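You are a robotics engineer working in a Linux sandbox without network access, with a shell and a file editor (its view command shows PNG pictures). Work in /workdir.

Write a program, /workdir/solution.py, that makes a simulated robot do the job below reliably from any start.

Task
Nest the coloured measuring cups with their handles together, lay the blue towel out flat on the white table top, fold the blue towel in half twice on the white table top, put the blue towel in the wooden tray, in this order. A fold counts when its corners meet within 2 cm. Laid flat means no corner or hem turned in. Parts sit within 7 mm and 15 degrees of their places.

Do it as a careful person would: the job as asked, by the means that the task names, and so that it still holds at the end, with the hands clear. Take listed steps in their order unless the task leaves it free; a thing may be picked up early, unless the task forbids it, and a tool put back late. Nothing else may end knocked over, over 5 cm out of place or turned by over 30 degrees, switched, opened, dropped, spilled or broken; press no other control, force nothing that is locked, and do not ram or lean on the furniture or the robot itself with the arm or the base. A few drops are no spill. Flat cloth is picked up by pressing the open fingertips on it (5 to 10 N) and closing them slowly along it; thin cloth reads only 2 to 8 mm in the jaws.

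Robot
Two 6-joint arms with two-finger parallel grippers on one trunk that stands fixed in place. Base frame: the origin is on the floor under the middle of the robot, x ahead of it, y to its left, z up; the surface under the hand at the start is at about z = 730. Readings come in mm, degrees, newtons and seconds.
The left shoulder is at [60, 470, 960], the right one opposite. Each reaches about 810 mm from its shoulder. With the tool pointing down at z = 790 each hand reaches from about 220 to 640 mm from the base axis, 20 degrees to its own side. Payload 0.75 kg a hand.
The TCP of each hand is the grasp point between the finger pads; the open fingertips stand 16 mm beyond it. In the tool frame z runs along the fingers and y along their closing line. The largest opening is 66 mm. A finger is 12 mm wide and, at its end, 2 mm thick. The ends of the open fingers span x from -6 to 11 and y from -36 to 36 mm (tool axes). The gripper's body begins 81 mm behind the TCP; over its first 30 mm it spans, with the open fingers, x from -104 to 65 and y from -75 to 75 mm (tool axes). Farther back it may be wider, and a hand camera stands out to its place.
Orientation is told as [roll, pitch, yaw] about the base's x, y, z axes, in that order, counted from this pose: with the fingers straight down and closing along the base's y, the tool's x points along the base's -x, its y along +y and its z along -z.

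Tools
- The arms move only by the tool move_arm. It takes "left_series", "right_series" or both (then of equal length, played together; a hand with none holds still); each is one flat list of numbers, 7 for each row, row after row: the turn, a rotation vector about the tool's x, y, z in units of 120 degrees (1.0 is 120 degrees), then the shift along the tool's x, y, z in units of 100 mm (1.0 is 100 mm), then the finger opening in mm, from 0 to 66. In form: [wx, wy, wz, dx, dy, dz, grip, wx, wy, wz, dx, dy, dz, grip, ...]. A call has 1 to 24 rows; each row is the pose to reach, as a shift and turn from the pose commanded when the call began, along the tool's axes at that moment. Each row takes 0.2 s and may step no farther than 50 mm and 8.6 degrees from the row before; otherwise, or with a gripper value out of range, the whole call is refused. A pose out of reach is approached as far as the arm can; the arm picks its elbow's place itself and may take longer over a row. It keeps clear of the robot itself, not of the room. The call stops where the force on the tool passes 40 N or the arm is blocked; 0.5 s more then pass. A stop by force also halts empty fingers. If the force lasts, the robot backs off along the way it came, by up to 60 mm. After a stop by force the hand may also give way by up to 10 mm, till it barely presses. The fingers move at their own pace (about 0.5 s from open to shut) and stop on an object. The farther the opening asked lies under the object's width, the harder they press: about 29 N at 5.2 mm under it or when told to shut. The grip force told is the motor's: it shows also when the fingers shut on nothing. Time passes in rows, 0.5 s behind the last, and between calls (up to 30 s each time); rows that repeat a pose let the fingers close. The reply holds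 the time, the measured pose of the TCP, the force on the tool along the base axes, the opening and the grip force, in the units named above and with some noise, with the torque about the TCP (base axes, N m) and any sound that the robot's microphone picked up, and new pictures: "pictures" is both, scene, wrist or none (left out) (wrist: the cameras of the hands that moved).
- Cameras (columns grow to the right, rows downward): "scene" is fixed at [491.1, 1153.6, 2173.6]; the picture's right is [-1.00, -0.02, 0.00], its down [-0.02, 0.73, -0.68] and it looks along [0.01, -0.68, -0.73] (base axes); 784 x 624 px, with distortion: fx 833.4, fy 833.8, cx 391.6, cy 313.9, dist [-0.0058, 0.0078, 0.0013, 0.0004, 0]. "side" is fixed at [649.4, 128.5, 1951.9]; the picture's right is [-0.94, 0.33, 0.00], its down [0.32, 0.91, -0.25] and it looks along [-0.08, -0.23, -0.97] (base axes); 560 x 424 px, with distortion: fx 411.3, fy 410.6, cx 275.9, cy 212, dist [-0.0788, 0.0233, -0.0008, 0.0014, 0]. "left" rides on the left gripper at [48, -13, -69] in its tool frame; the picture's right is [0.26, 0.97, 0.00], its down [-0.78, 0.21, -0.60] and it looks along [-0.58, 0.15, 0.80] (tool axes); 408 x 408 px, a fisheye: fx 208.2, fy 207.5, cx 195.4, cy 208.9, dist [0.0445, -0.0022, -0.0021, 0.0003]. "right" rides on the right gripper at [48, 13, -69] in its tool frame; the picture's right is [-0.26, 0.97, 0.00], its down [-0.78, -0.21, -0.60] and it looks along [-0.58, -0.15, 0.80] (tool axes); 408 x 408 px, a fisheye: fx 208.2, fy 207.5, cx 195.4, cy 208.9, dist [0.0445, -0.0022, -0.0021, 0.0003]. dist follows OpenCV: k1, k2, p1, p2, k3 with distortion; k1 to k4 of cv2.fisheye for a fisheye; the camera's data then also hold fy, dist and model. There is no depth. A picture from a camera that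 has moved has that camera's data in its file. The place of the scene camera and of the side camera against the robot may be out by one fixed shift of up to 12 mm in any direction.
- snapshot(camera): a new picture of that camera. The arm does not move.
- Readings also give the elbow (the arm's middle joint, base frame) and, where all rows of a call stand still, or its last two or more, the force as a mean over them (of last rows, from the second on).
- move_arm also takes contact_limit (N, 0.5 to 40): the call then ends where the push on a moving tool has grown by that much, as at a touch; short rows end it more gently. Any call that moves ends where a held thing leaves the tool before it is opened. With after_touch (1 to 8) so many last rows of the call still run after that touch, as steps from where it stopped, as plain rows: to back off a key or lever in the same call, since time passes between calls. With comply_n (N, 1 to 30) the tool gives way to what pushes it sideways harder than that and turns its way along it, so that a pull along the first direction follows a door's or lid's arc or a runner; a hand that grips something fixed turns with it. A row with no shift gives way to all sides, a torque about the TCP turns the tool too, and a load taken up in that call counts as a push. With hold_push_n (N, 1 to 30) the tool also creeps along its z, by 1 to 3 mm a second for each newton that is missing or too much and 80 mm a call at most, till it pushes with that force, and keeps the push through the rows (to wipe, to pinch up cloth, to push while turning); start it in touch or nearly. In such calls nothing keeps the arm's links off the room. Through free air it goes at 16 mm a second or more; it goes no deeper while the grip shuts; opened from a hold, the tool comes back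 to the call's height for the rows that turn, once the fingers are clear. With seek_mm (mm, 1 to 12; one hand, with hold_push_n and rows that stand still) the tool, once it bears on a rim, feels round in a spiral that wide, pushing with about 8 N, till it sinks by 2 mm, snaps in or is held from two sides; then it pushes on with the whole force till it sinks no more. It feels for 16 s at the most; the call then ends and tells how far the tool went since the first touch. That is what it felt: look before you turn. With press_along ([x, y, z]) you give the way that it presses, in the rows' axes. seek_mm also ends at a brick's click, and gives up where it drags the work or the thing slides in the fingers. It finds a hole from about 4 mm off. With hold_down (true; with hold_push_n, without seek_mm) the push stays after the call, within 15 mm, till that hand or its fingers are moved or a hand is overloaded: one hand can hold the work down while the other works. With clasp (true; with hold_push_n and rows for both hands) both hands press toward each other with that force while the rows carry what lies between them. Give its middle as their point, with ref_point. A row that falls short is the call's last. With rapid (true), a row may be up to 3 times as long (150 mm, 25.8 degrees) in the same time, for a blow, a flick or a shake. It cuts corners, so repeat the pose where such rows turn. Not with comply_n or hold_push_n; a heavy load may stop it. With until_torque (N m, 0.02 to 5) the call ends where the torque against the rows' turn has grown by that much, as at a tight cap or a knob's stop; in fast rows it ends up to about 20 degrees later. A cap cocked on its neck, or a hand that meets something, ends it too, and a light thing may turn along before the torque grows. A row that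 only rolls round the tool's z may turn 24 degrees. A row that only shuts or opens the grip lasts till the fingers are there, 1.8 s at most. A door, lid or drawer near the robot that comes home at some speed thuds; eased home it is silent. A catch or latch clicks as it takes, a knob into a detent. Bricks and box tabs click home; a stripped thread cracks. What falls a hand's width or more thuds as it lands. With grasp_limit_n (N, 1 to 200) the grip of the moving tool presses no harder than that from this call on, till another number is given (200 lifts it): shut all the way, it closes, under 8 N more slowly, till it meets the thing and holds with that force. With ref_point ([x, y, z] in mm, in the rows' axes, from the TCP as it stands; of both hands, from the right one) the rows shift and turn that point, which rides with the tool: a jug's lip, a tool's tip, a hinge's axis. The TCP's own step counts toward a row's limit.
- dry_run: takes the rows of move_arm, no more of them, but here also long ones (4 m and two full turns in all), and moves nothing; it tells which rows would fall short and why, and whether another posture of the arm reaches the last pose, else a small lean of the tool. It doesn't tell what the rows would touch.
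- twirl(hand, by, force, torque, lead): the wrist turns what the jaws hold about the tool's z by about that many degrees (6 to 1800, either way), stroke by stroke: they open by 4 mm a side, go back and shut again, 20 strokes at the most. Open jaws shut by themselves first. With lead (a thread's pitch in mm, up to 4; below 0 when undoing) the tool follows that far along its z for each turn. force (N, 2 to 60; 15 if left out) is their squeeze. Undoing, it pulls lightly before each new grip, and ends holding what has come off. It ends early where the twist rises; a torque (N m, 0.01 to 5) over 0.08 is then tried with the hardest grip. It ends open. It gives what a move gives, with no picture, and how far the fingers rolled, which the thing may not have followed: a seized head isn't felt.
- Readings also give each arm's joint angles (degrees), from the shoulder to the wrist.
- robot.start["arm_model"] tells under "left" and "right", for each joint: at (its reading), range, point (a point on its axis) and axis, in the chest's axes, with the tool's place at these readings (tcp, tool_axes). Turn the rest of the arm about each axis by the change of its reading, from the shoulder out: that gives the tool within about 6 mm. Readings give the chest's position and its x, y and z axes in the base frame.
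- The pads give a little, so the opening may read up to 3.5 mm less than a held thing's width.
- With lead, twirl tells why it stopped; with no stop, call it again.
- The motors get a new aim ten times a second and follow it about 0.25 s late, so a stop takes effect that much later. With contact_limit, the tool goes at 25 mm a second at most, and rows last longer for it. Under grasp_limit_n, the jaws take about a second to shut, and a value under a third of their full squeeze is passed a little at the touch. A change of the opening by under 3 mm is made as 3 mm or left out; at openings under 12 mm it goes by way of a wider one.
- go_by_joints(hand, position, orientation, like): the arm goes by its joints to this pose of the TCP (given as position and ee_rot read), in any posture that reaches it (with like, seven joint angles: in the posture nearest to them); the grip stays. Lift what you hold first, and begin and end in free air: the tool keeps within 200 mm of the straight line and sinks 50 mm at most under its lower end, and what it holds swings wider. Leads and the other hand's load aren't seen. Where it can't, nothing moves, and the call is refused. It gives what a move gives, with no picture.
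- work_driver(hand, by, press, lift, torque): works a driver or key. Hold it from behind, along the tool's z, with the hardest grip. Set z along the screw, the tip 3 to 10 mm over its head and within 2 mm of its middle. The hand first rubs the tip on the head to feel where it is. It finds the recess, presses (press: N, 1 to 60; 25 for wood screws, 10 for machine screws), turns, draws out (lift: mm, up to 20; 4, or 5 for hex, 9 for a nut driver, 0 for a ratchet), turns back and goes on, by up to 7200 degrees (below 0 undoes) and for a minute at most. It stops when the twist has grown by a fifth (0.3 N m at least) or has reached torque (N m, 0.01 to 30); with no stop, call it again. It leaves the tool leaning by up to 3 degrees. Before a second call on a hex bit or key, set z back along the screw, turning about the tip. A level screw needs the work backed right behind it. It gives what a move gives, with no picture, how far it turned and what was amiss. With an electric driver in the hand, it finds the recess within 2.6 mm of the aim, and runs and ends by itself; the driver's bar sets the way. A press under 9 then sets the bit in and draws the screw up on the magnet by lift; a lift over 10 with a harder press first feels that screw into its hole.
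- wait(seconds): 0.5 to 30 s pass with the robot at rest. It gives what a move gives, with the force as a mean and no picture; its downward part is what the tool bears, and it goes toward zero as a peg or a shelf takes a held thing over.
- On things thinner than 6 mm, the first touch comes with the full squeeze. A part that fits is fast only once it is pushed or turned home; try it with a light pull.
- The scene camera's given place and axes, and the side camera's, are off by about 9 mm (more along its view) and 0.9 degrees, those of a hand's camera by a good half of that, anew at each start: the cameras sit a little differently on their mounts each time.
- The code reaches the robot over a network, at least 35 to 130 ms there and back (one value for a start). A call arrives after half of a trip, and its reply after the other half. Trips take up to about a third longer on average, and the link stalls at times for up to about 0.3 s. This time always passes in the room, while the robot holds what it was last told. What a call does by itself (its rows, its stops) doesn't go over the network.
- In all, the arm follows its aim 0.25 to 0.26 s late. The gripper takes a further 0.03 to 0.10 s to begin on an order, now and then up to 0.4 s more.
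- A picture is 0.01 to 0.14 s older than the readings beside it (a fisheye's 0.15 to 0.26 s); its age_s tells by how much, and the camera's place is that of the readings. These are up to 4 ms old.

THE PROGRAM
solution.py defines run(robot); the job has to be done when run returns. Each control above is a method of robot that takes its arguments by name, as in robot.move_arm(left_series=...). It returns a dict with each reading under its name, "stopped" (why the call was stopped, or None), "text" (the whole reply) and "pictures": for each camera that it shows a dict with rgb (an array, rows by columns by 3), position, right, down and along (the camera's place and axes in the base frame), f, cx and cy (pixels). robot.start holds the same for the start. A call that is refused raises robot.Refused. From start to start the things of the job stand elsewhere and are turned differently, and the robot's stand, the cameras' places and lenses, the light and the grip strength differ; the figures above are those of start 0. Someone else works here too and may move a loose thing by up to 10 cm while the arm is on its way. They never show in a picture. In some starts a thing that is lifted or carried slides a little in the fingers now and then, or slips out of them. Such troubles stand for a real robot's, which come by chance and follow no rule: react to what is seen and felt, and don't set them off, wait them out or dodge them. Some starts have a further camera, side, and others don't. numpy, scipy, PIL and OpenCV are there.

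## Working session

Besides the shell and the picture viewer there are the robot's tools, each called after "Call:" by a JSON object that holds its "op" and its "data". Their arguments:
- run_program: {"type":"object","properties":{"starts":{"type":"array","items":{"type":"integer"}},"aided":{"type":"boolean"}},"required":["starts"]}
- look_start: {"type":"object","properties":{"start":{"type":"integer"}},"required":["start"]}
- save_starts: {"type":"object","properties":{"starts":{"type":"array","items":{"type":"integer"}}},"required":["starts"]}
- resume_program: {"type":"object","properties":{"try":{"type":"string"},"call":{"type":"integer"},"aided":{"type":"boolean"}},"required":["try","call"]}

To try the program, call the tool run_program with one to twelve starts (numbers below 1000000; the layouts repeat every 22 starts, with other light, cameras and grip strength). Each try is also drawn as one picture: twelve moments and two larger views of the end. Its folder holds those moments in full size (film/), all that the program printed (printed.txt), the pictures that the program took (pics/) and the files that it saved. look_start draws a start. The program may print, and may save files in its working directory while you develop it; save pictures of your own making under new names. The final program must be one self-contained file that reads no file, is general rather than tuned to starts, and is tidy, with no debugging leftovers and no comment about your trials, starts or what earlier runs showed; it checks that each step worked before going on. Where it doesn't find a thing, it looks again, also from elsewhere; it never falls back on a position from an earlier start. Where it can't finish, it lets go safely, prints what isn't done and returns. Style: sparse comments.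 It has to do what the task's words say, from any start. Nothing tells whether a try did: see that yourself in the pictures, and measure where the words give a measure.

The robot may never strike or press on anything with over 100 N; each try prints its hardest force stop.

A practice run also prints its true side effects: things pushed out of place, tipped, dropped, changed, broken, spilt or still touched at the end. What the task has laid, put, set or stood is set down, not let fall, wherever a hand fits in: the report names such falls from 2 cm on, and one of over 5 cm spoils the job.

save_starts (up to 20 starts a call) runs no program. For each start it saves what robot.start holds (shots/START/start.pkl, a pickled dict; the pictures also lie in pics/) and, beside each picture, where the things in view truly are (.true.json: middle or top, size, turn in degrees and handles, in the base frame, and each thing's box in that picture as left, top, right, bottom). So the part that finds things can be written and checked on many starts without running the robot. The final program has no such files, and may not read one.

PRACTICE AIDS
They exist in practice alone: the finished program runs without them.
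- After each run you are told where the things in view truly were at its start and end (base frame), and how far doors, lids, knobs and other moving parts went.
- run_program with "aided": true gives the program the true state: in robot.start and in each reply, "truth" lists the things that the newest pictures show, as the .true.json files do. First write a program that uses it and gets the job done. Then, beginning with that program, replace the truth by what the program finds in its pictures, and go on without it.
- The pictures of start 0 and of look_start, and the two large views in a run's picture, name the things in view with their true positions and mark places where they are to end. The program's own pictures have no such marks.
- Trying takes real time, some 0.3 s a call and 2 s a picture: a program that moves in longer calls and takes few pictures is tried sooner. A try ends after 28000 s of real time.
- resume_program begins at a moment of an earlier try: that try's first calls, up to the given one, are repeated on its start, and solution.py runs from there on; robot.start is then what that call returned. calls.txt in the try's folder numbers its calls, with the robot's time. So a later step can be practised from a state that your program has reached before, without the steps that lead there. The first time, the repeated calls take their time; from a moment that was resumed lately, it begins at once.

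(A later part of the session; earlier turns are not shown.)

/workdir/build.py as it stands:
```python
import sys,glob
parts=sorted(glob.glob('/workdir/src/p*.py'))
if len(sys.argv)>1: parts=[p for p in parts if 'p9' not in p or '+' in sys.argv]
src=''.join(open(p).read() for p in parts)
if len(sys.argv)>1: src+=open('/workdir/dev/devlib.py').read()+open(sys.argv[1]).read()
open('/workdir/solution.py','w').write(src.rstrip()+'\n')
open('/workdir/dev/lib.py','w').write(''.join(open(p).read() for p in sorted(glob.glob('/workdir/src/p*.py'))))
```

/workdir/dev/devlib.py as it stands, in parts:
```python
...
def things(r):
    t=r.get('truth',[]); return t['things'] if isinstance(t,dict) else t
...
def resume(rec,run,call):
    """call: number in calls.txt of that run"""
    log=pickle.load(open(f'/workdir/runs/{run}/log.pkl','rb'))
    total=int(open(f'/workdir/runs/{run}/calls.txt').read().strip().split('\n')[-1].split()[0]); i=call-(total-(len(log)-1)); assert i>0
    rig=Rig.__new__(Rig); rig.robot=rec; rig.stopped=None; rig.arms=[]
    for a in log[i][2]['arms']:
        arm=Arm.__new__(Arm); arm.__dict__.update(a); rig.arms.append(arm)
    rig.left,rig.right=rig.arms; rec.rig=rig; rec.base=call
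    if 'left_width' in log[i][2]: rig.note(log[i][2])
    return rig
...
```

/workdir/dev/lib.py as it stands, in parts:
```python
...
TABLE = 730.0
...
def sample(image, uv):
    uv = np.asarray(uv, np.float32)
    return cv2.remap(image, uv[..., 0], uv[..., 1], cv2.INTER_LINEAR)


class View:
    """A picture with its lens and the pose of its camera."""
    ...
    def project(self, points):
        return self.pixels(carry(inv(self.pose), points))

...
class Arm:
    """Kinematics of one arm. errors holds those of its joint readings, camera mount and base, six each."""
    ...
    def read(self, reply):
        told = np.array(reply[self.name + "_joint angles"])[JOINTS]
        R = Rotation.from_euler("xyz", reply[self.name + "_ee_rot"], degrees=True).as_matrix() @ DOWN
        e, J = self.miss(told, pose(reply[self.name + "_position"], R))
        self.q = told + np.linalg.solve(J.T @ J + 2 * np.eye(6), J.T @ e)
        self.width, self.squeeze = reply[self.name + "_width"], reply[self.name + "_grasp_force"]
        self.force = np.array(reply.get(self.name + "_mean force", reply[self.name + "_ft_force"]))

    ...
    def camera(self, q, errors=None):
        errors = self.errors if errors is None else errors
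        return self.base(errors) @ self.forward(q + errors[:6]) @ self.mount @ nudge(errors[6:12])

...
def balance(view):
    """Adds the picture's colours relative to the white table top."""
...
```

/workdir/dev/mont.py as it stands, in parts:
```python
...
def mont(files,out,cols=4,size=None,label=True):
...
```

```bash
cd /workdir; cat dev/e15.py; echo ------; cat dev/e17.py; echo -----; cat dev/e2.py; echo ----; for r in 019 020 021 022 023 024 025; do echo "== $r"; awk '/^def run/{f=1} f' runs/${r}_start0/solution.py; done
```

```text
def run(robot):
    rec=Rec(robot)
    try:
        rig=resume(rec,'025_start0',415); G=gauge('010_start0'); L,R=rig.arms
        w=norm(tip_of(L.wanted())-tip_of(R.wanted())); th=8; d=heading(-th); n=heading(90-th); H=np.array([440,-90,0])-146*d
        def pr(s,z): return [outstretched(a,H+s*d+k*w/2*n+UP*(TABLE+z),-k*45-th) for a,k in ((L,1),(R,-1))]
        run2(rig,[pr(375,310)]); run2(rig,[pr(*p) for p in ((369,255),(349,242),(279,235),(159,135),(54,30),(41,3))],step=20)
        rub(rig,{L:shifted(L.wanted(),-25*heading(-45-th)),R:shifted(R.wanted(),-25*heading(45-th))},55,5); rise(rig,[L,R])
        c=tw(rec,G,'flat'); sides(c); c[:,2]=TABLE
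        m=c.mean(0); b=bearing(c[2]+c[3]-c[0]-c[1]); w=252
        B=lambda p,z,b,roll,l: bar_poses(rig,at(p,TABLE+z),b,w,roll,l,(0,0))
        l=(33,-28); P=B(m,0,b,0,l); hover(rig,P); alight(rig,P,50); rub(rig,P,0); report(rig); e=tw(rec,G,'shut'); print('   moved',(e-c).round().tolist())
        b2=82; d=heading(b2-90); F=np.array([335,-72,0]); l2=(10,-5)
        bar_path(rig,[B(m,10,b,0,l),B(m,40,b,0,l),B(m,215,b,0,l),B(F+190*d,230,125,10,(25,-15)),B(F+275*d,225,b2,15,l2)],step=20); report(rig); meets(tw(rec,G,'up'))
        bar_path(rig,[B(F+s*d,z,b2,r,l2) for s,z,r in((255,202,15),(215,190,15),(185,173,15),(140,140,20),(70,70,25),(20,10,28))],step=15); report(rig)
        rig.fingers([L,R],22); rig.follow({a:[shifted(a.wanted(),-15*d+UP*15),shifted(a.wanted(),-25*d+UP*70)] for a in P},step=15)
        look2(rig,400,-70); c=tw(rec,G,'released'); meets(c); c[:,2]=TABLE
        b=bearing(c[2]+c[3]-c[0]-c[1])+90; m=c.mean(0)+107*heading(b); w=175; print(b,m)
        l=(33,-22); P=B(m,0,b,0,l); print([strain(a,T) for a,T in P.items()]); hover(rig,P); alight(rig,P,66); rub(rig,P,0,3.5); report(rig); e=tw(rec,G,'shut'); print('   moved',(e-c).round().tolist()); shots(rig,'left','right')
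        b2=120; d=heading(b2-90); F=np.array([365,-80,0]); l2=(22,-5)
        bar_path(rig,[B(m,10,b,0,l),B(m,40,b,0,l),B(m,145,b,0,l),B(F+205*d,150,b2,15,l2)],step=20); report(rig); meets(tw(rec,G,'up')); shots(rig,'scene')
        bar_path(rig,[B(F+s*d,z,b2,r,l2) for s,z,r in((185,126,15),(145,113,15),(115,96,18),(70,62,25),(20,12,28))],step=15); report(rig)
        rig.fingers([L,R],26); rig.follow({a:[shifted(a.wanted(),-18*d+UP*15),shifted(a.wanted(),-30*d+UP*70)] for a in P},step=15)
        look2(rig,400,-50); c=tw(rec,G,'released'); meets(c)
    finally: rec.save()
------

def run(robot):
    rec=Rec(robot)
    try:
        rig=resume(rec,'036_start0',459); G=gauge('010_start0'); L,R=rig.arms
        c=tw(rec,G,'c'); d=heading(165); O=at(c.mean(0),TABLE); park(rig,L)
        depth=36; w0=55; pin=O+depth*d; P={R:scoop_pose(pin,d,75,w0,lean=28)}
        hover(rig,P); alight(rig,P,w0); ws=np.linspace(w0,0,12)[1:]
        stroke(rig,R,[shifted(scoop_pose(pin,d,75,max(w,6),top=12,lean=28),UP*2) for w in ws],ws,4); report(rig); shots(rig,'right'); e=tw(rec,G,'shut')
        def way(pts,**k): rig.move(R,*[easy(R,fingertips(at(p,TABLE+z),yaw,lean,yaw+90)) for p,z,yaw,lean in pts],**k)
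        E=pin; T=carry(G,(555,-499,0)); n=heading(33); S=T+145*n
        way([(E,12,75,10),(E+10*d,60,75,5),(E+60*d,170,75,0),(E+70*d+(0,-30,0),260,70,0),(S,280,-50,0)],step=25); tw(rec,G,'over')
        way([(S-s*n,z+6,-50,r) for s,z,r in ((0,240,0),(15,221,5),(50,207,10),(100,172,15),(170,98,15),(232,22,15))],step=15)
        pin=at(S-240*n,TABLE+6); d=heading(40); T0=scoop_pose(pin,d,-50,6,top=12); rig.move(R,shifted(T0,UP*8),shifted(T0,UP*4),shifted(T0,UP*2)); report(rig); tw(rec,G,'down'); shots(rig,'right')
        ws=np.arange(11,47,5.); stroke(rig,R,[shifted(scoop_pose(pin,d,-50,w,top=12),UP*2) for w in ws],ws,2); report(rig); shots(rig,'right'); tw(rec,G,'open'); rise(rig,[R])
        R.grip=OPEN; way([(T-40*heading(0),200,0,0)]); shots(rig,'right'); c=tw(rec,G,'released'); print(spread4(c))
    finally: rec.save()
-----

def run(robot):
    rec=Rec(robot)
    try:
        rig=Rig(rec); N=Nesting(rig); N.survey(); keep(N,'survey.pkl'); print('calls',len(rec.log)-1)
        N.nest(); park(rig,*rig.arms); keep(N)
        for i,c in sorted(true_cups(things(rec.snapshot(camera='side'))).items()): print(i,c)
    finally: rec.save()
----
== 019
def run(robot):
    rec=Rec(robot)
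    try:
        rig,_=restore(rec,'/workdir/runs/012_start0/state.pkl'); G=gauge('010_start0'); L,R=rig.arms; rec.base=291
        park(rig,L)
        rig.move(R,hand_pose((360,60,1270),60,80)); rec.wait(seconds=1); tw(rec,G,'up')
        rig.move(R,hand_pose((360,20,1200),60,70),hand_pose((360,-130,1100),60,55),hand_pose((360,-220,1030),60,40),step=20); c=tw(rec,G,'trail')
        T=easy_pose(L,c[3][:2]+27*heading(-90)[:2],-90,45)
        go(rig,L,shifted(T,UP*60))
        pinch2(rig,{L:T},30); rig.move(L,shifted(T,UP*50),step=12)
        for w in (420,450,465):
            rig.follow({L:[hand_pose((330,-50+w/2,1020),-90,30)],R:[hand_pose((330,-50-w/2,1020),90,30)]},step=25)
            print(w,L.force,R.force,norm(L.tool()[:3,3]-R.tool()[:3,3]),L.width,R.width)
        tw(rec,G,'stretched'); rec.snapshot(camera='scene'); rig.look(L); rig.look(R)
    finally: rec.save()
== 020
def run(robot):
    rec=Rec(robot)
    try:
        rig=resume(rec,'019_start0',297); G=gauge('010_start0'); L,R=rig.arms
        c=tw(rec,G,'trail')
        T=grab(rig,L,c[3][:2]); rig.move(L,shifted(T,UP*50),step=12)
        for w in (420,445,460):
            rig.follow({L:[hand_pose((330,-50+w/2,1020),-90,30)],R:[hand_pose((330,-50-w/2,1020),90,30)]},step=25)
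            print(w,L.force,R.force,norm(L.tool()[:3,3]-R.tool()[:3,3]),L.width,R.width)
        tw(rec,G,'stretched'); rec.snapshot(camera='scene'); rig.look(L); rig.look(R)
    finally: rec.save()
== 021
def run(robot):
    rec=Rec(robot)
    try:
        rig=resume(rec,'020_start0',331); G=gauge('010_start0'); L,R=rig.arms
        xy=np.array([421,52.])
        for inset,opening,push in [(36,50,7),(36,50,12),(42,66,10)]:
            p,a=wedge_at(look_at(rig,L,xy),xy,30); xy=p
            T=easy_pose(L,p+inset*heading(a)[:2],a,90)
            go(rig,L,shifted(T,UP*60))
            ok=pinch2(rig,{L:T},opening,push); rig.look(L)
            if ok: break
            rig.fingers([L],40); rig.move(L,shifted(T,UP*60)); rig.jump(L,L.goal)
        else: return
        rig.move(L,shifted(T,UP*50),step=12)
        for w in (410,435,450):
            rig.follow({L:[hand_pose((330,-50+w/2,1020),-90,30)],R:[hand_pose((330,-50-w/2,1020),90,30)]},step=25)
            print(w,L.force,R.force,norm(L.tool()[:3,3]-R.tool()[:3,3]),L.width,R.width)
        tw(rec,G,'stretched'); rec.snapshot(camera='scene'); rig.look(L); rig.look(R)
    finally: rec.save()
== 022
def run2(rig,seq,**k): rig.follow({rig.left:[s[0] for s in seq],rig.right:[s[1] for s in seq]},**k)
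def run(robot):
    rec=Rec(robot)
    try:
        rig=resume(rec,'021_start0',351); G=gauge('010_start0'); L,R=rig.arms
        run2(rig,[both(285,450,1000,lean=15),both(300,450,960,lean=15),both(400,450,860,lean=15,tl=-45,tr=45),both(510,450,765,lean=15,tl=-40,tr=40)],step=25)
        rig.fingers([L],50); rig.move(L,shifted(L.wanted(),(-60,0,100)))
        c=tw(rec,G,'ears'); rec.snapshot(camera='scene')
        T=grab(rig,L,c[0][:2]); rig.follow({L:[shifted(T,UP*60)],R:[shifted(R.wanted(),UP*60)]},step=15)
        for w in (330,360,372):
            run2(rig,[both(500,w,1060,lean=40,yl=-45,yr=45)],step=30)
            print(w,L.force,R.force,norm(L.tool()[:3,3]-R.tool()[:3,3]),L.width,R.width)
        tw(rec,G,'curtain'); rec.snapshot(camera='scene')
        run2(rig,[both(530,372,1010,lean=40,yl=-45,yr=45),both(420,372,870,lean=20,yl=-45,yr=45),both(300,372,752,lean=0,yl=-45,yr=45)],step=20)
        tw(rec,G,'down'); rig.fingers([L,R],50,10); rig.follow({a:[shifted(a.wanted(),UP*120)] for a in rig.arms}); tw(rec,G,'released')
        L.grip=R.grip=OPEN; run2(rig,[both(400,300,950,lean=15,yl=-45,yr=45)]); rig.look(L); rig.look(R)
    finally: rec.save()
== 023
def run2(rig,seq,**k): rig.follow({rig.left:[s[0] for s in seq],rig.right:[s[1] for s in seq]},**k)
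def overview(rig,x=430,yc=-100):
    rig.left.grip=rig.right.grip=OPEN
    run2(rig,[(hand_pose((x+10,yc+190,940),-45,12),hand_pose((x+20,yc-190,940),45,0,0))]); rig.note(rig.robot.wait(seconds=0.5))
    return [rig.robot.snapshot(camera=n) for n in ('left','right')]

def run(robot):
    rec=Rec(robot)
    try:
        rig=resume(rec,'022_start0',352); G=gauge('010_start0'); L,R=rig.arms
        rig.fingers([R],50); rig.move(R,shifted(R.wanted(),(-60,0,100)))
        c=tw(rec,G,'ears')
        T=grab(rig,R,c[2][:2]); rig.follow({R:[shifted(T,UP*60)],L:[shifted(L.wanted(),UP*60)]},step=15)
        for w in (320,345,355):
            run2(rig,[both(500,w,1060,lean=40,yl=-45,yr=45)],step=30)
            print(w,L.force,R.force,norm(L.tool()[:3,3]-R.tool()[:3,3]),L.width,R.width)
        tw(rec,G,'curtain'); rec.snapshot(camera='scene')
        run2(rig,[both(530,355,1010,lean=40,yl=-45,yr=45),both(420,355,870,lean=20,yl=-45,yr=45),both(300,355,765,lean=0,yl=-45,yr=45)],step=20)
        tw(rec,G,'down'); rig.look(L); rig.look(R); rig.fingers([L,R],60,10); rig.follow({a:[shifted(a.wanted(),UP*120)] for a in rig.arms}); rig.look(L); rig.look(R)
        overview(rig); tw(rec,G,'released')
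    finally: rec.save()
== 024
def run2(rig,seq,**k): rig.follow({rig.left:[s[0] for s in seq],rig.right:[s[1] for s in seq]},**k)
def overview(rig,x=430,yc=-100):
    rig.left.grip=rig.right.grip=OPEN
    run2(rig,[(hand_pose((x+10,yc+190,940),-45,12),hand_pose((x+20,yc-190,940),45,0,0))]); rig.note(rig.robot.wait(seconds=0.5))
    return [rig.robot.snapshot(camera=n) for n in ('left','right')]
def drag(rig,arm,xy,to,yaw,push=5,opening=16,step=10):
    xy,to=np.array(xy,float),np.array(to,float)
    far=max((xy,to),key=lambda p:norm(p-arm.shoulder[:2]))
    T=easy_pose(arm,far,yaw,90); A=shifted(T,at(xy-far,0)); B=shifted(T,at(to-far,0))
    arm.grip=opening; go(rig,arm,shifted(A,UP*60)); rig.move(arm,shifted(A,UP*14),step=25); rig.move(arm,shifted(A,UP*2),step=4)
    n=math.ceil(norm(to-xy)/step); qs=[arm.goal]
    for s in np.arange(1,n+1)/n: qs.append(arm.solve(shifted(blend(A,B,s),UP*2),qs[-1]))
    arm.way=np.zeros(6)
    rig.send({arm:arm.aims([qs[0]]*2+qs[1:],push)}); print(' dragged',arm.tool()[:3,3]-B[:3,3],arm.force)
    rig.move(arm,shifted(B,UP*15),shifted(B,UP*70),step=25)
def sides(c): print('   sides',[round(norm(c[i]-c[(i+1)%4])) for i in range(4)],'diag',round(norm(c[0]-c[2])),round(norm(c[1]-c[3])))

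def run(robot):
    rec=Rec(robot)
    try:
        rig=resume(rec,'023_start0',386); G=gauge('010_start0'); L,R=rig.arms
        drag(rig,L,(455,95),(535,112),-45); sides(tw(rec,G,'a'))
        drag(rig,L,(278,68),(280,115),-45); c=tw(rec,G,'b'); sides(c)
        drag(rig,R,c[2][:2]+[16,16],c[2][:2]+[16,2],45); c=tw(rec,G,'c'); sides(c)
        L.grip=R.grip=OPEN; run2(rig,[(hand_pose((360,40,960),-45,8),hand_pose((360,-240,960),45,8))]); rig.look(L); rig.look(R)
    finally: rec.save()
== 025
def run2(rig,seq,**k): rig.follow({rig.left:[s[0] for s in seq],rig.right:[s[1] for s in seq]},**k)
def overview(rig,x=430,yc=-100):
    rig.left.grip=rig.right.grip=OPEN
    run2(rig,[(hand_pose((x+10,yc+190,940),-45,12),hand_pose((x+20,yc-190,940),45,0,0))]); rig.note(rig.robot.wait(seconds=0.5))
    return [rig.robot.snapshot(camera=n) for n in ('left','right')]
def drag(rig,arm,xy,to,yaw,push=5,opening=16,step=10):
    xy,to=np.array(xy,float),np.array(to,float)
    far=max((xy,to),key=lambda p:norm(p-arm.shoulder[:2]))
    T=easy_pose(arm,far,yaw,90); A=shifted(T,at(xy-far,0)); B=shifted(T,at(to-far,0))
    arm.grip=opening; go(rig,arm,shifted(A,UP*60)); rig.move(arm,shifted(A,UP*14),step=25); rig.move(arm,shifted(A,UP*2),step=4)
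    n=math.ceil(norm(to-xy)/step); qs=[arm.goal]
    for s in np.arange(1,n+1)/n: qs.append(arm.solve(shifted(blend(A,B,s),UP*2),qs[-1]))
    arm.way=np.zeros(6)
    rig.send({arm:arm.aims([qs[0]]*2+qs[1:],push)}); print(' dragged',arm.tool()[:3,3]-B[:3,3],arm.force)
    rig.move(arm,shifted(B,UP*15),shifted(B,UP*70),step=25)
def sides(c): print('   sides',[round(norm(c[i]-c[(i+1)%4])) for i in range(4)],'diag',round(norm(c[0]-c[2])),round(norm(c[1]-c[3])))
def report(rig): print('   ',*[f'{a.name} {tip_of(a.tool())} w {a.width} g {a.squeeze} f {a.force};' for a in rig.arms])
def hover(rig,poses,h=70):
    rig.travel({a:reach_for(a,shifted(T,UP*h)) for a,T in poses.items()})
def pair(rig,x,w,z,yc,yl=-45,yr=45): return outstretched(rig.left,np.array([x,yc+w/2,z]),yl),outstretched(rig.right,np.array([x,yc-w/2,z]),yr)
def look2(rig,x=360,yc=-100):
    L,R=rig.arms; L.grip=R.grip=OPEN; run2(rig,[(hand_pose((x,yc+140,960),-45,8),hand_pose((x,yc-140,960),45,8))]); rig.note(rig.robot.wait(seconds=0.5))
    return [rig.robot.snapshot(camera=n) for n in ('left','right')]

def run(robot):
    rec=Rec(robot)
    try:
        rig=resume(rec,'024_start0',409); G=gauge('010_start0'); L,R=rig.arms
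        c=tw(rec,G,'c'); d={L:-52,R:38}; P={L:fingertips(at(c[3],TABLE)+34*heading(d[L]),d[L]),R:fingertips(at(c[2],TABLE)+34*heading(d[R]),d[R])}
        hover(rig,P); alight(rig,P,50); report(rig); rub(rig,{a:shifted(T,UP*2+22*heading(d[a])) for a,T in P.items()},0); report(rig); rise(rig,[L,R]); report(rig)
        w=norm(tip_of(L.wanted())-tip_of(R.wanted())); print(w); yc=-100
        run2(rig,[pair(rig,400,w,930,yc),pair(rig,560,w,1040,yc),pair(rig,660,w,1040,yc)]); tw(rec,G,'curtain'); report(rig); rec.snapshot(camera='scene')
        run2(rig,[pair(rig,650,w,985,yc),pair(rig,630,w,972,yc),pair(rig,560,w,965,yc),pair(rig,440,w,865,yc),pair(rig,335,w,760,yc),pair(rig,322,w,733,yc)],step=20); sides(tw(rec,G,'down')); report(rig)
        rub(rig,{L:shifted(L.wanted(),-25*heading(-45)),R:shifted(R.wanted(),-25*heading(45))},55,5); report(rig); rise(rig,[L,R])
        look2(rig); sides(tw(rec,G,'released'))
    finally: rec.save()
```

```bash
cd /workdir; cat tmp/hs.py tmp/lg.py tmp/fake.py tmp/k1.py dev/mont.py; for r in 019 020 021 022 023; do echo "== $r"; cut -c1-260 runs/${r}_start0/printed.txt | head -40; done
```

```text
import sys,pickle; sys.path.insert(0,'/workdir/dev')
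import numpy as np, cv2
from mont import mont
# hs.py RUN cams cols size [a b]
d='/workdir/runs/'+sys.argv[1]; cams=sys.argv[2].split(','); cols=int(sys.argv[3]); size=int(sys.argv[4])
L=pickle.load(open(f'{d}/log.pkl','rb')); ims=[]
S=[(j,k['camera'],r) for j,(n,k,r) in enumerate(L) if n=='snapshot' and k['camera'] in cams]
a,b=(int(sys.argv[5]),int(sys.argv[6])) if len(sys.argv)>5 else (0,len(S))
for i,(j,c,r) in list(enumerate(S))[a:b]:
    im=np.ascontiguousarray(r['pictures'][c]['rgb'][...,::-1])
    if c=='scene': im=np.ascontiguousarray(im[90:450,230:590])
    if c=='side': im=np.ascontiguousarray(im[60:380,130:450])
    cv2.putText(im,f'{i} c{j} {c}',(4,18),0,0.6,(0,255,0),2); ims.append(im)
print(len(S)); mont(ims,'/workdir/tmp/m.png',cols,size)
import pickle,sys
L=pickle.load(open(f'/workdir/runs/{sys.argv[1]}/log.pkl','rb'))
for i,(n,k,r) in list(enumerate(L))[int(sys.argv[2]):int(sys.argv[3])]:
    if 'left_width' in r: print(i,n,len(k.get('left_series',k.get('right_series',[])))//7,r['t'],*[f"| {h[0]} {r[h+'_position']} w {r[h+'_width']} g {r[h+'_grasp_force']} f {r[h+'_ft_force']}" for h in ('left','right')],r.get('stopped') or '')
"""kinematic dry run of solution.py: python3 fake.py RUN ; replies echo the aims, snapshots echo the last of that camera"""
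import sys,pickle,os,numpy as np
os.chdir('/workdir/tmp')
g={}; exec(open('/workdir/solution.py').read(),g)
log=pickle.load(open(f'/workdir/runs/{sys.argv[1]}/log.pkl','rb'))
base=[r for n,k,r in log if 'left_width' in r][-1]
class F:
    Refused=Exception; start=dict(base); n=0; t=0
    def rep(s):
        r=dict(base); r['stopped']=None; r['t']=s.t; return r
    def move_arm(s,**k): s.t+=0.7+0.2*len(k.get('left_series',k.get('right_series')))/7; return s.rep()
    def go_by_joints(s,**k): s.t+=1; return s.rep()
    def wait(s,seconds): s.t+=seconds+0.6; return s.rep()
    def snapshot(s,camera):
        c=[r for n,k,r in log if n=='snapshot' and k['camera']==camera]; return dict(c[-1] if c else {})
g['Rec'].save=lambda s:print('sim',round(F.o.t))
if len(sys.argv)>2:
    seq=eval(sys.argv[2]); 
    def tw(rec,G,label='',cam='side'): return np.array(seq.pop(0) if len(seq)>1 else seq[0],float)
    g['tw']=tw
F.o=F(); g['run'](F.o)
import sys; sys.argv=['x']
exec(open('/workdir/dev/lib.py').read()); exec(open('/workdir/dev/devlib.py').read())
log=pickle.load(open('/workdir/runs/025_start0/log.pkl','rb'))
rig=Rig.__new__(Rig); rig.arms=[]
for a in log[-1][2]['arms']:
    arm=Arm.__new__(Arm); arm.__dict__.update(a); rig.arms.append(arm)
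L,R=rig.left,rig.right=rig.arms
def show(seq):
    q={a:None for a in rig.arms}
    for P in seq:
        s=''
        for a,T in P.items():
            qq=reach_for(a,T) if q[a] is None else a.solve(T,q[a]); q[a]=qq
            s+=f' {a.name[0]} {tip_of(T).round()} wr {(T[:3,3]-200*T[:3,2]).round()} s {strain(a,T):.0f} q {None if qq is None else qq[2:].round()}'
        print(s)
import sys, cv2, numpy as np
def mont(files,out,cols=4,size=None,label=True):
    ims=[]
    for f in files:
        im=cv2.imread(f) if isinstance(f,str) else f
        if size: im=cv2.resize(im,(size,int(size*im.shape[0]/im.shape[1])),interpolation=cv2.INTER_CUBIC if size>im.shape[1] else cv2.INTER_AREA)
        im=np.ascontiguousarray(im)
        if label and isinstance(f,str): cv2.putText(im,f.split('/')[-1][:-4],(4,14),0,0.5,(0,255,0),1)
        ims.append(im)
    H=max(i.shape[0] for i in ims); W=max(i.shape[1] for i in ims)
    ims=[np.pad(i,((0,H-i.shape[0]),(0,W-i.shape[1]),(0,0))) for i in ims]
    cols=min(cols,len(ims))
    while len(ims)%cols: ims.append(np.zeros_like(ims[0]))
    cv2.imwrite(out,np.vstack([np.hstack(ims[i:i+cols]) for i in range(0,len(ims),cols)]))
if __name__=='__main__':
    mont(sys.argv[4:],sys.argv[1],int(sys.argv[2]),int(sys.argv[3]) or None)
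== 019
up call 295 [[307, 108, 860], [360, 61, 1258], [351, 55, 1003], [431, 85, 767]] open 0.13 top 1265.0 
trail call 297 [[294, -81, 732], [354, -228, 1012], [385, -165, 753], [446, 45, 731]] open 0.26 top 1012.0 
 pose left (-90, 20)
 touch left [-0.6 -1.2  2.8] [-6.2  7.1  3.3] pressed [-0.4 -1.3  2.4] [ 0.5 -0.8  9. ] shut [ 0.1 -1.1  2.6] [ 1.9 -2.1  8. ] w 0.0 g 22.6
wall 69 pics 2 sim 26
Traceback (most recent call last):
  File "solution.py", line 1033, in run
    pinch2(rig,{L:T},30); rig.move(L,shifted(T,UP*50),step=12)
                          ~~~~~~~~^^^^^^^^^^^^^^^^^^^^^^^^^^^^
  File "solution.py", line 332, in move
    self.follow({arm: targets}, **pace)
    ~~~~~~~~~~~^^^^^^^^^^^^^^^^^^^^^^^^
  File "solution.py", line 329, in follow
    self.send({arm: arm.aims(qs[1:]) for arm, qs in goals.items()})
    ~~~~~~~~~^^^^^^^^^^^^^^^^^^^^^^^^^^^^^^^^^^^^^^^^^^^^^^^^^^^^^^
  File "solution.py", line 312, in send
    self.check_stop(arms)
    ~~~~~~~~~~~~~~~^^^^^^
  File "solution.py", line 289, in check_stop
    raise Trouble(f"move stopped: {self.stopped}")
<run_path>.Trouble: move stopped: stopped in row 4 (left hand): the held thing left the tool; the commanded pose is now the measured one
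== 020
trail call 298 [[294, -81, 732], [354, -228, 1012], [385, -165, 753], [446, 45, 731]] open 0.26 top 1012.0 
 wedge 0.94 [448.9  49.7] 280 off truth [3. 5.]
 pose left (280, 20)
 touch left [ 1.3 -0.4  3.1] [-6.6  5.6  3.7] pressed [ 1.4 -0.4  2.7] [ 2.9 -1.8  7.5] shut [ 0.4 -0.8  2.7] [ 1.9 -1.7  7.1] w 0.0 g 22.7
 wedge 0.97 [422.9  50.7] 290 off truth [-23.   6.]
 pose left (290, 10)
 touch left [ 0.1 -1.7  3.1] [-6.5  6.2  2.5] pressed [ 0.1 -1.5  2.4] [ 1.2 -1.2  8.4] shut [ 0.3 -0.5  2.5] [ 0.8 -1.3  6.7] w 0.0 g 22.6
 wedge 0.95 [421.9  50.7] 295 off truth [-24.   6.]
 pose left (295, 10)
 touch left [ 1.8 -2.2  4.1] [-2.   4.1  2.1] pressed [ 0.5 -1.1  2.5] [ 1.4 -2.   5.1] shut [ 0.1 -0.   2.6] [ 1.4 -1.4  6.9] w 0.0 g 18.4
wall 118 pics 4 sim 48
Traceback (most recent call last):
  File "solution.py", line 1056, in run
    T=grab(rig,L,c[3][:2]); rig.move(L,shifted(T,UP*50),step=12)
  File "solution.py", line 1049, in grab
    raise Trouble('no grab')
<run_path>.Trouble: no grab
== 021
 wedge 0.95 [422.  54.] 290 off truth [1. 2.]
 pose left (290, 10)
 touch left [ 2.5 -0.5  3.1] [-3.2  3.9  3.3] pressed [ 2.4 -0.2  2.4] [ 2.8 -2.3  6.8] shut [-0.3 -0.2  2.4] [ 0.9 -0.8  7. ] w 2.1 g 29.1
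410 [ 5.2 -4.9  0.5] [-5.  -0.6 -2.2] 410.1428001615484 2.1 1.8
435 [ 5.3 -4.9 -0.2] [6.  1.9 0.3] 435.6498851573141 2.1 1.8
450 [ 5.1 -5.1  0.6] [5.9 3.  0.5] 448.72397740565674 2.1 1.8
stretched call 346 [[321, 48, 775], [330, -288, 1001], [319, -69, 841], [331, 205, 1008]] open 0.21 top 1011.0 
wall 64 pics 8 sim 25
== 022
ears call 355 [[300, -12, 732], [514, -341, 754], [294, -184, 731], [546, 134, 738]] open 0.59 top 769.0 
 wedge 0.93 [304.  -11.6] 350 off truth [4. 0.]
 pose left (350, 10)
 touch left [ 1.3 -0.7  3.1] [-4.1  7.7  3.7] pressed [ 1.1 -0.5  2.7] [ 1.8 -3.6  7.4] shut [0.6 0.1 2.4] [ 2.4 -4.6  6.6] w 2.9 g 11.3
330 [-0.3 -0.3 -3.7] [ 0.9  0.1 -3.4] 330.06384801647175 2.6 1.8
360 [ 7.7 -6.1  1.6] [ 6.8  2.  -0.5] 357.4593015446016 2.6 1.8
372 [ 8.  -8.1  2.6] [7.  3.6 0.3] 368.0727603466485 2.6 1.8
curtain call 369 [[488, 112, 1037], [494, -290, 1032], [483, -37, 931], [576, 132, 822]] open 0.2 top 1057.0 
down call 372 [[288, 115, 756], [290, -299, 739], [374, -27, 731], [548, 135, 731]] open 0.48 top 767.0 
released call 375 [[271, 108, 745], [301, -295, 735], [373, -30, 731], [550, 132, 731]] open 0.49 top 766.0 
wall 113 pics 11 sim 47
== 023
ears call 355 [[298, -4, 732], [533, -331, 737], [295, -177, 731], [511, 156, 767]] open 0.58 top 767.0 
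 wedge 0.97 [ 294.3 -178.6] 10 off truth [-1. -2.]
 pose right (10, 0)
 touch right [2.4 2.  5. ] [-3.8 -4.1  3.8] pressed [1.9 1.6 4.3] [1.1 0.9 1.6] shut [0.9 1.4 3.4] [-0.6 -0.6  4.9] w 2.9 g 6.0
320 [ 0.3  0.1 -3.5] [-5.  -0.3 -2.7] 320.42469159054906 2.1 2.9
345 [ 6.8 -7.4  1.5] [7.6 2.4 0.3] 344.8150471243417 2.1 2.9
355 [ 6.9 -7.1  1.7] [7.1 2.  0.3] 354.1681814450939 2.1 2.9
curtain call 368 [[458, 97, 790], [530, -307, 796], [478, -280, 1028], [479, 98, 1041]] open 0.19 top 1050.0 
down call 371 [[471, 113, 731], [553, -306, 731], [273, -292, 756], [280, 98, 774]] open 0.78 top 774.0 
released call 386 [[471, 113, 731], [553, -306, 731], [261, -293, 733], [253, 81, 740]] open 0.82 top 770.0 
wall 246 pics 21 sim 51
```

```bash
cd /workdir; ls -l --time-style=full-iso runs/010_start*/ runs/007_start*/ | grep -E "runs|pkl|solution|printed" ; tail -3 runs/010_start0/printed.txt runs/010_start1/printed.txt; python3 tmp/hs.py 036_start0 left,right 3 408; nproc; free -m
```

```text
runs/007_start0/:
-rw-r--r-- 1 agent agent     374 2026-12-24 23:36:02.168124478 +0000 err.pkl
-rw-r--r-- 1 agent agent 9312665 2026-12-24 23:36:02.168314859 +0000 log.pkl
-rw-r--r-- 1 agent agent     313 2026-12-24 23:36:02.163436911 +0000 printed.txt
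-rw-r--r-- 1 agent agent   30580 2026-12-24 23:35:03.266277047 +0000 solution.py
runs/007_start17/:
-rw-r--r-- 1 agent agent     374 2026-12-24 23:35:58.992169555 +0000 err.pkl
-rw-r--r-- 1 agent agent 9313144 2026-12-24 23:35:58.992367955 +0000 log.pkl
-rw-r--r-- 1 agent agent     334 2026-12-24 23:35:58.987437046 +0000 printed.txt
-rw-r--r-- 1 agent agent   30580 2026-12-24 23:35:01.169589588 +0000 solution.py
runs/007_start3/:
-rw-r--r-- 1 agent agent     374 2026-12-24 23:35:53.297737377 +0000 err.pkl
-rw-r--r-- 1 agent agent 9312981 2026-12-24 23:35:53.303437289 +0000 log.pkl
-rw-r--r-- 1 agent agent     313 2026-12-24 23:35:53.291437290 +0000 printed.txt
-rw-r--r-- 1 agent agent   30580 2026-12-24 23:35:00.897651272 +0000 solution.py
runs/007_start5/:
-rw-r--r-- 1 agent agent     374 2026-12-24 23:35:59.165456997 +0000 err.pkl
-rw-r--r-- 1 agent agent 9312967 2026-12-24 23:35:59.165658298 +0000 log.pkl
-rw-r--r-- 1 agent agent     313 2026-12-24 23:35:59.159437039 +0000 printed.txt
-rw-r--r-- 1 agent agent   30580 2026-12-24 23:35:00.259047996 +0000 solution.py
runs/010_start0/:
-rw-r--r-- 1 agent agent 24205638 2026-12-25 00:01:08.175372572 +0000 log.pkl
-rw-r--r-- 1 agent agent     2226 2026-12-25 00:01:08.147372574 +0000 printed.txt
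-rw-r--r-- 1 agent agent    43589 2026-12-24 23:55:44.376397146 +0000 solution.py
-rw-r--r-- 1 agent agent   181392 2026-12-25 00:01:07.449316527 +0000 state.pkl
-rw-r--r-- 1 agent agent   181392 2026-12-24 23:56:53.899383435 +0000 survey.pkl
runs/010_start1/:
-rw-r--r-- 1 agent agent 24239003 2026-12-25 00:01:26.583371786 +0000 log.pkl
-rw-r--r-- 1 agent agent     2201 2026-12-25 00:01:26.571371786 +0000 printed.txt
-rw-r--r-- 1 agent agent    43589 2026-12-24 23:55:44.606141937 +0000 solution.py
-rw-r--r-- 1 agent agent   181392 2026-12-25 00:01:25.911745994 +0000 state.pkl
-rw-r--r-- 1 agent agent   181392 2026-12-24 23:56:55.297296530 +0000 survey.pkl
6
2
               total        used        free      shared  buff/cache   available
Mem:            3984         369        3545          13         290        3615
Swap:              0           0           0tail: option used in invalid context -- 3
```

View /workdir/tmp/m.png

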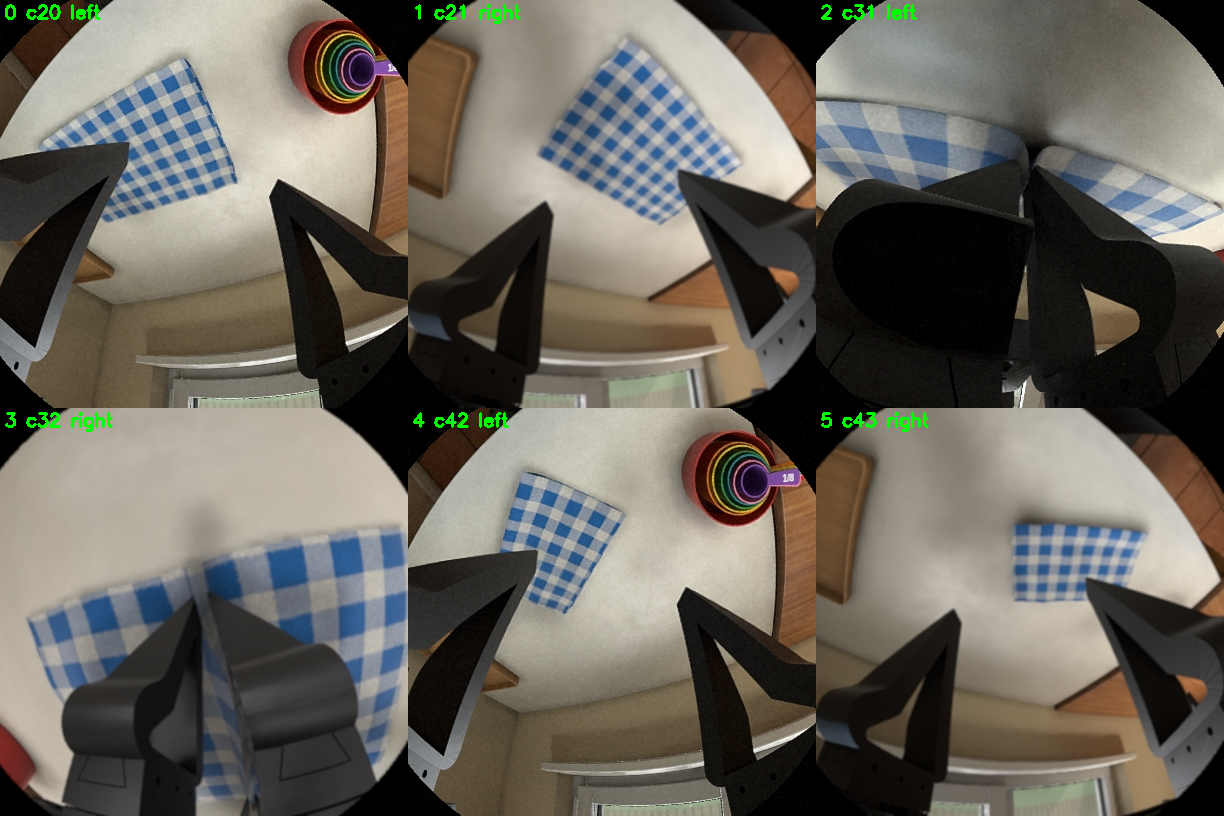

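```bash
cd /workdir; cat > tmp/vw.py <<'E'
import sys
exec(open('/workdir/dev/lib.py').read()); exec(open('/workdir/dev/devlib.py').read())
sys.path.insert(0,'/workdir/dev')
from mont import mont
def load(run): return pickle.load(open(f'/workdir/runs/{run}/log.pkl','rb'))
def mkarm(d):
    a=Arm.__new__(Arm); a.__dict__.update(d); return a
def views_of(log,errs=None):
    out=[]
    for j,(n,k,r) in enumerate(log):
        if n=='snapshot' and k['camera'] in('left','right') and r.get('arms'):
            i=['left','right'].index(k['camera']); a=mkarm(r['arms'][i])
            if errs: a.errors,a.mount=errs[i]['errors'],errs[i]['mount']
            v=View(r['pictures'][k['camera']]); v.arm,v.q=a,a.q.copy(); v.pose=a.camera(v.q); v.j=j; v.truth=things(r); out.append(v)
    return out
E
cat > tmp/r1.py <<'E'
exec(open('/workdir/tmp/vw.py').read())
vs=views_of(load('025_start0'))[-2:]+views_of(load('023_start0'))[-2:]
ims=[]
for v in vs:
    balance(v)
    xs=np.arange(700,200,-1.); ys=np.arange(200,-400,-1.)
    P=np.stack([*np.meshgrid(xs,ys,indexing='ij'),np.full((len(xs),len(ys)),TABLE+1)],-1)
    im=sample(v.image,v.project(P)); ims.append(np.uint8((im[...,::-1]*200).clip(0,255)))
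mont(ims,'/workdir/tmp/m.png',2)
E
python3 build.py dev/e17.py; python3 tmp/r1.py
```

```text
(no output)
```

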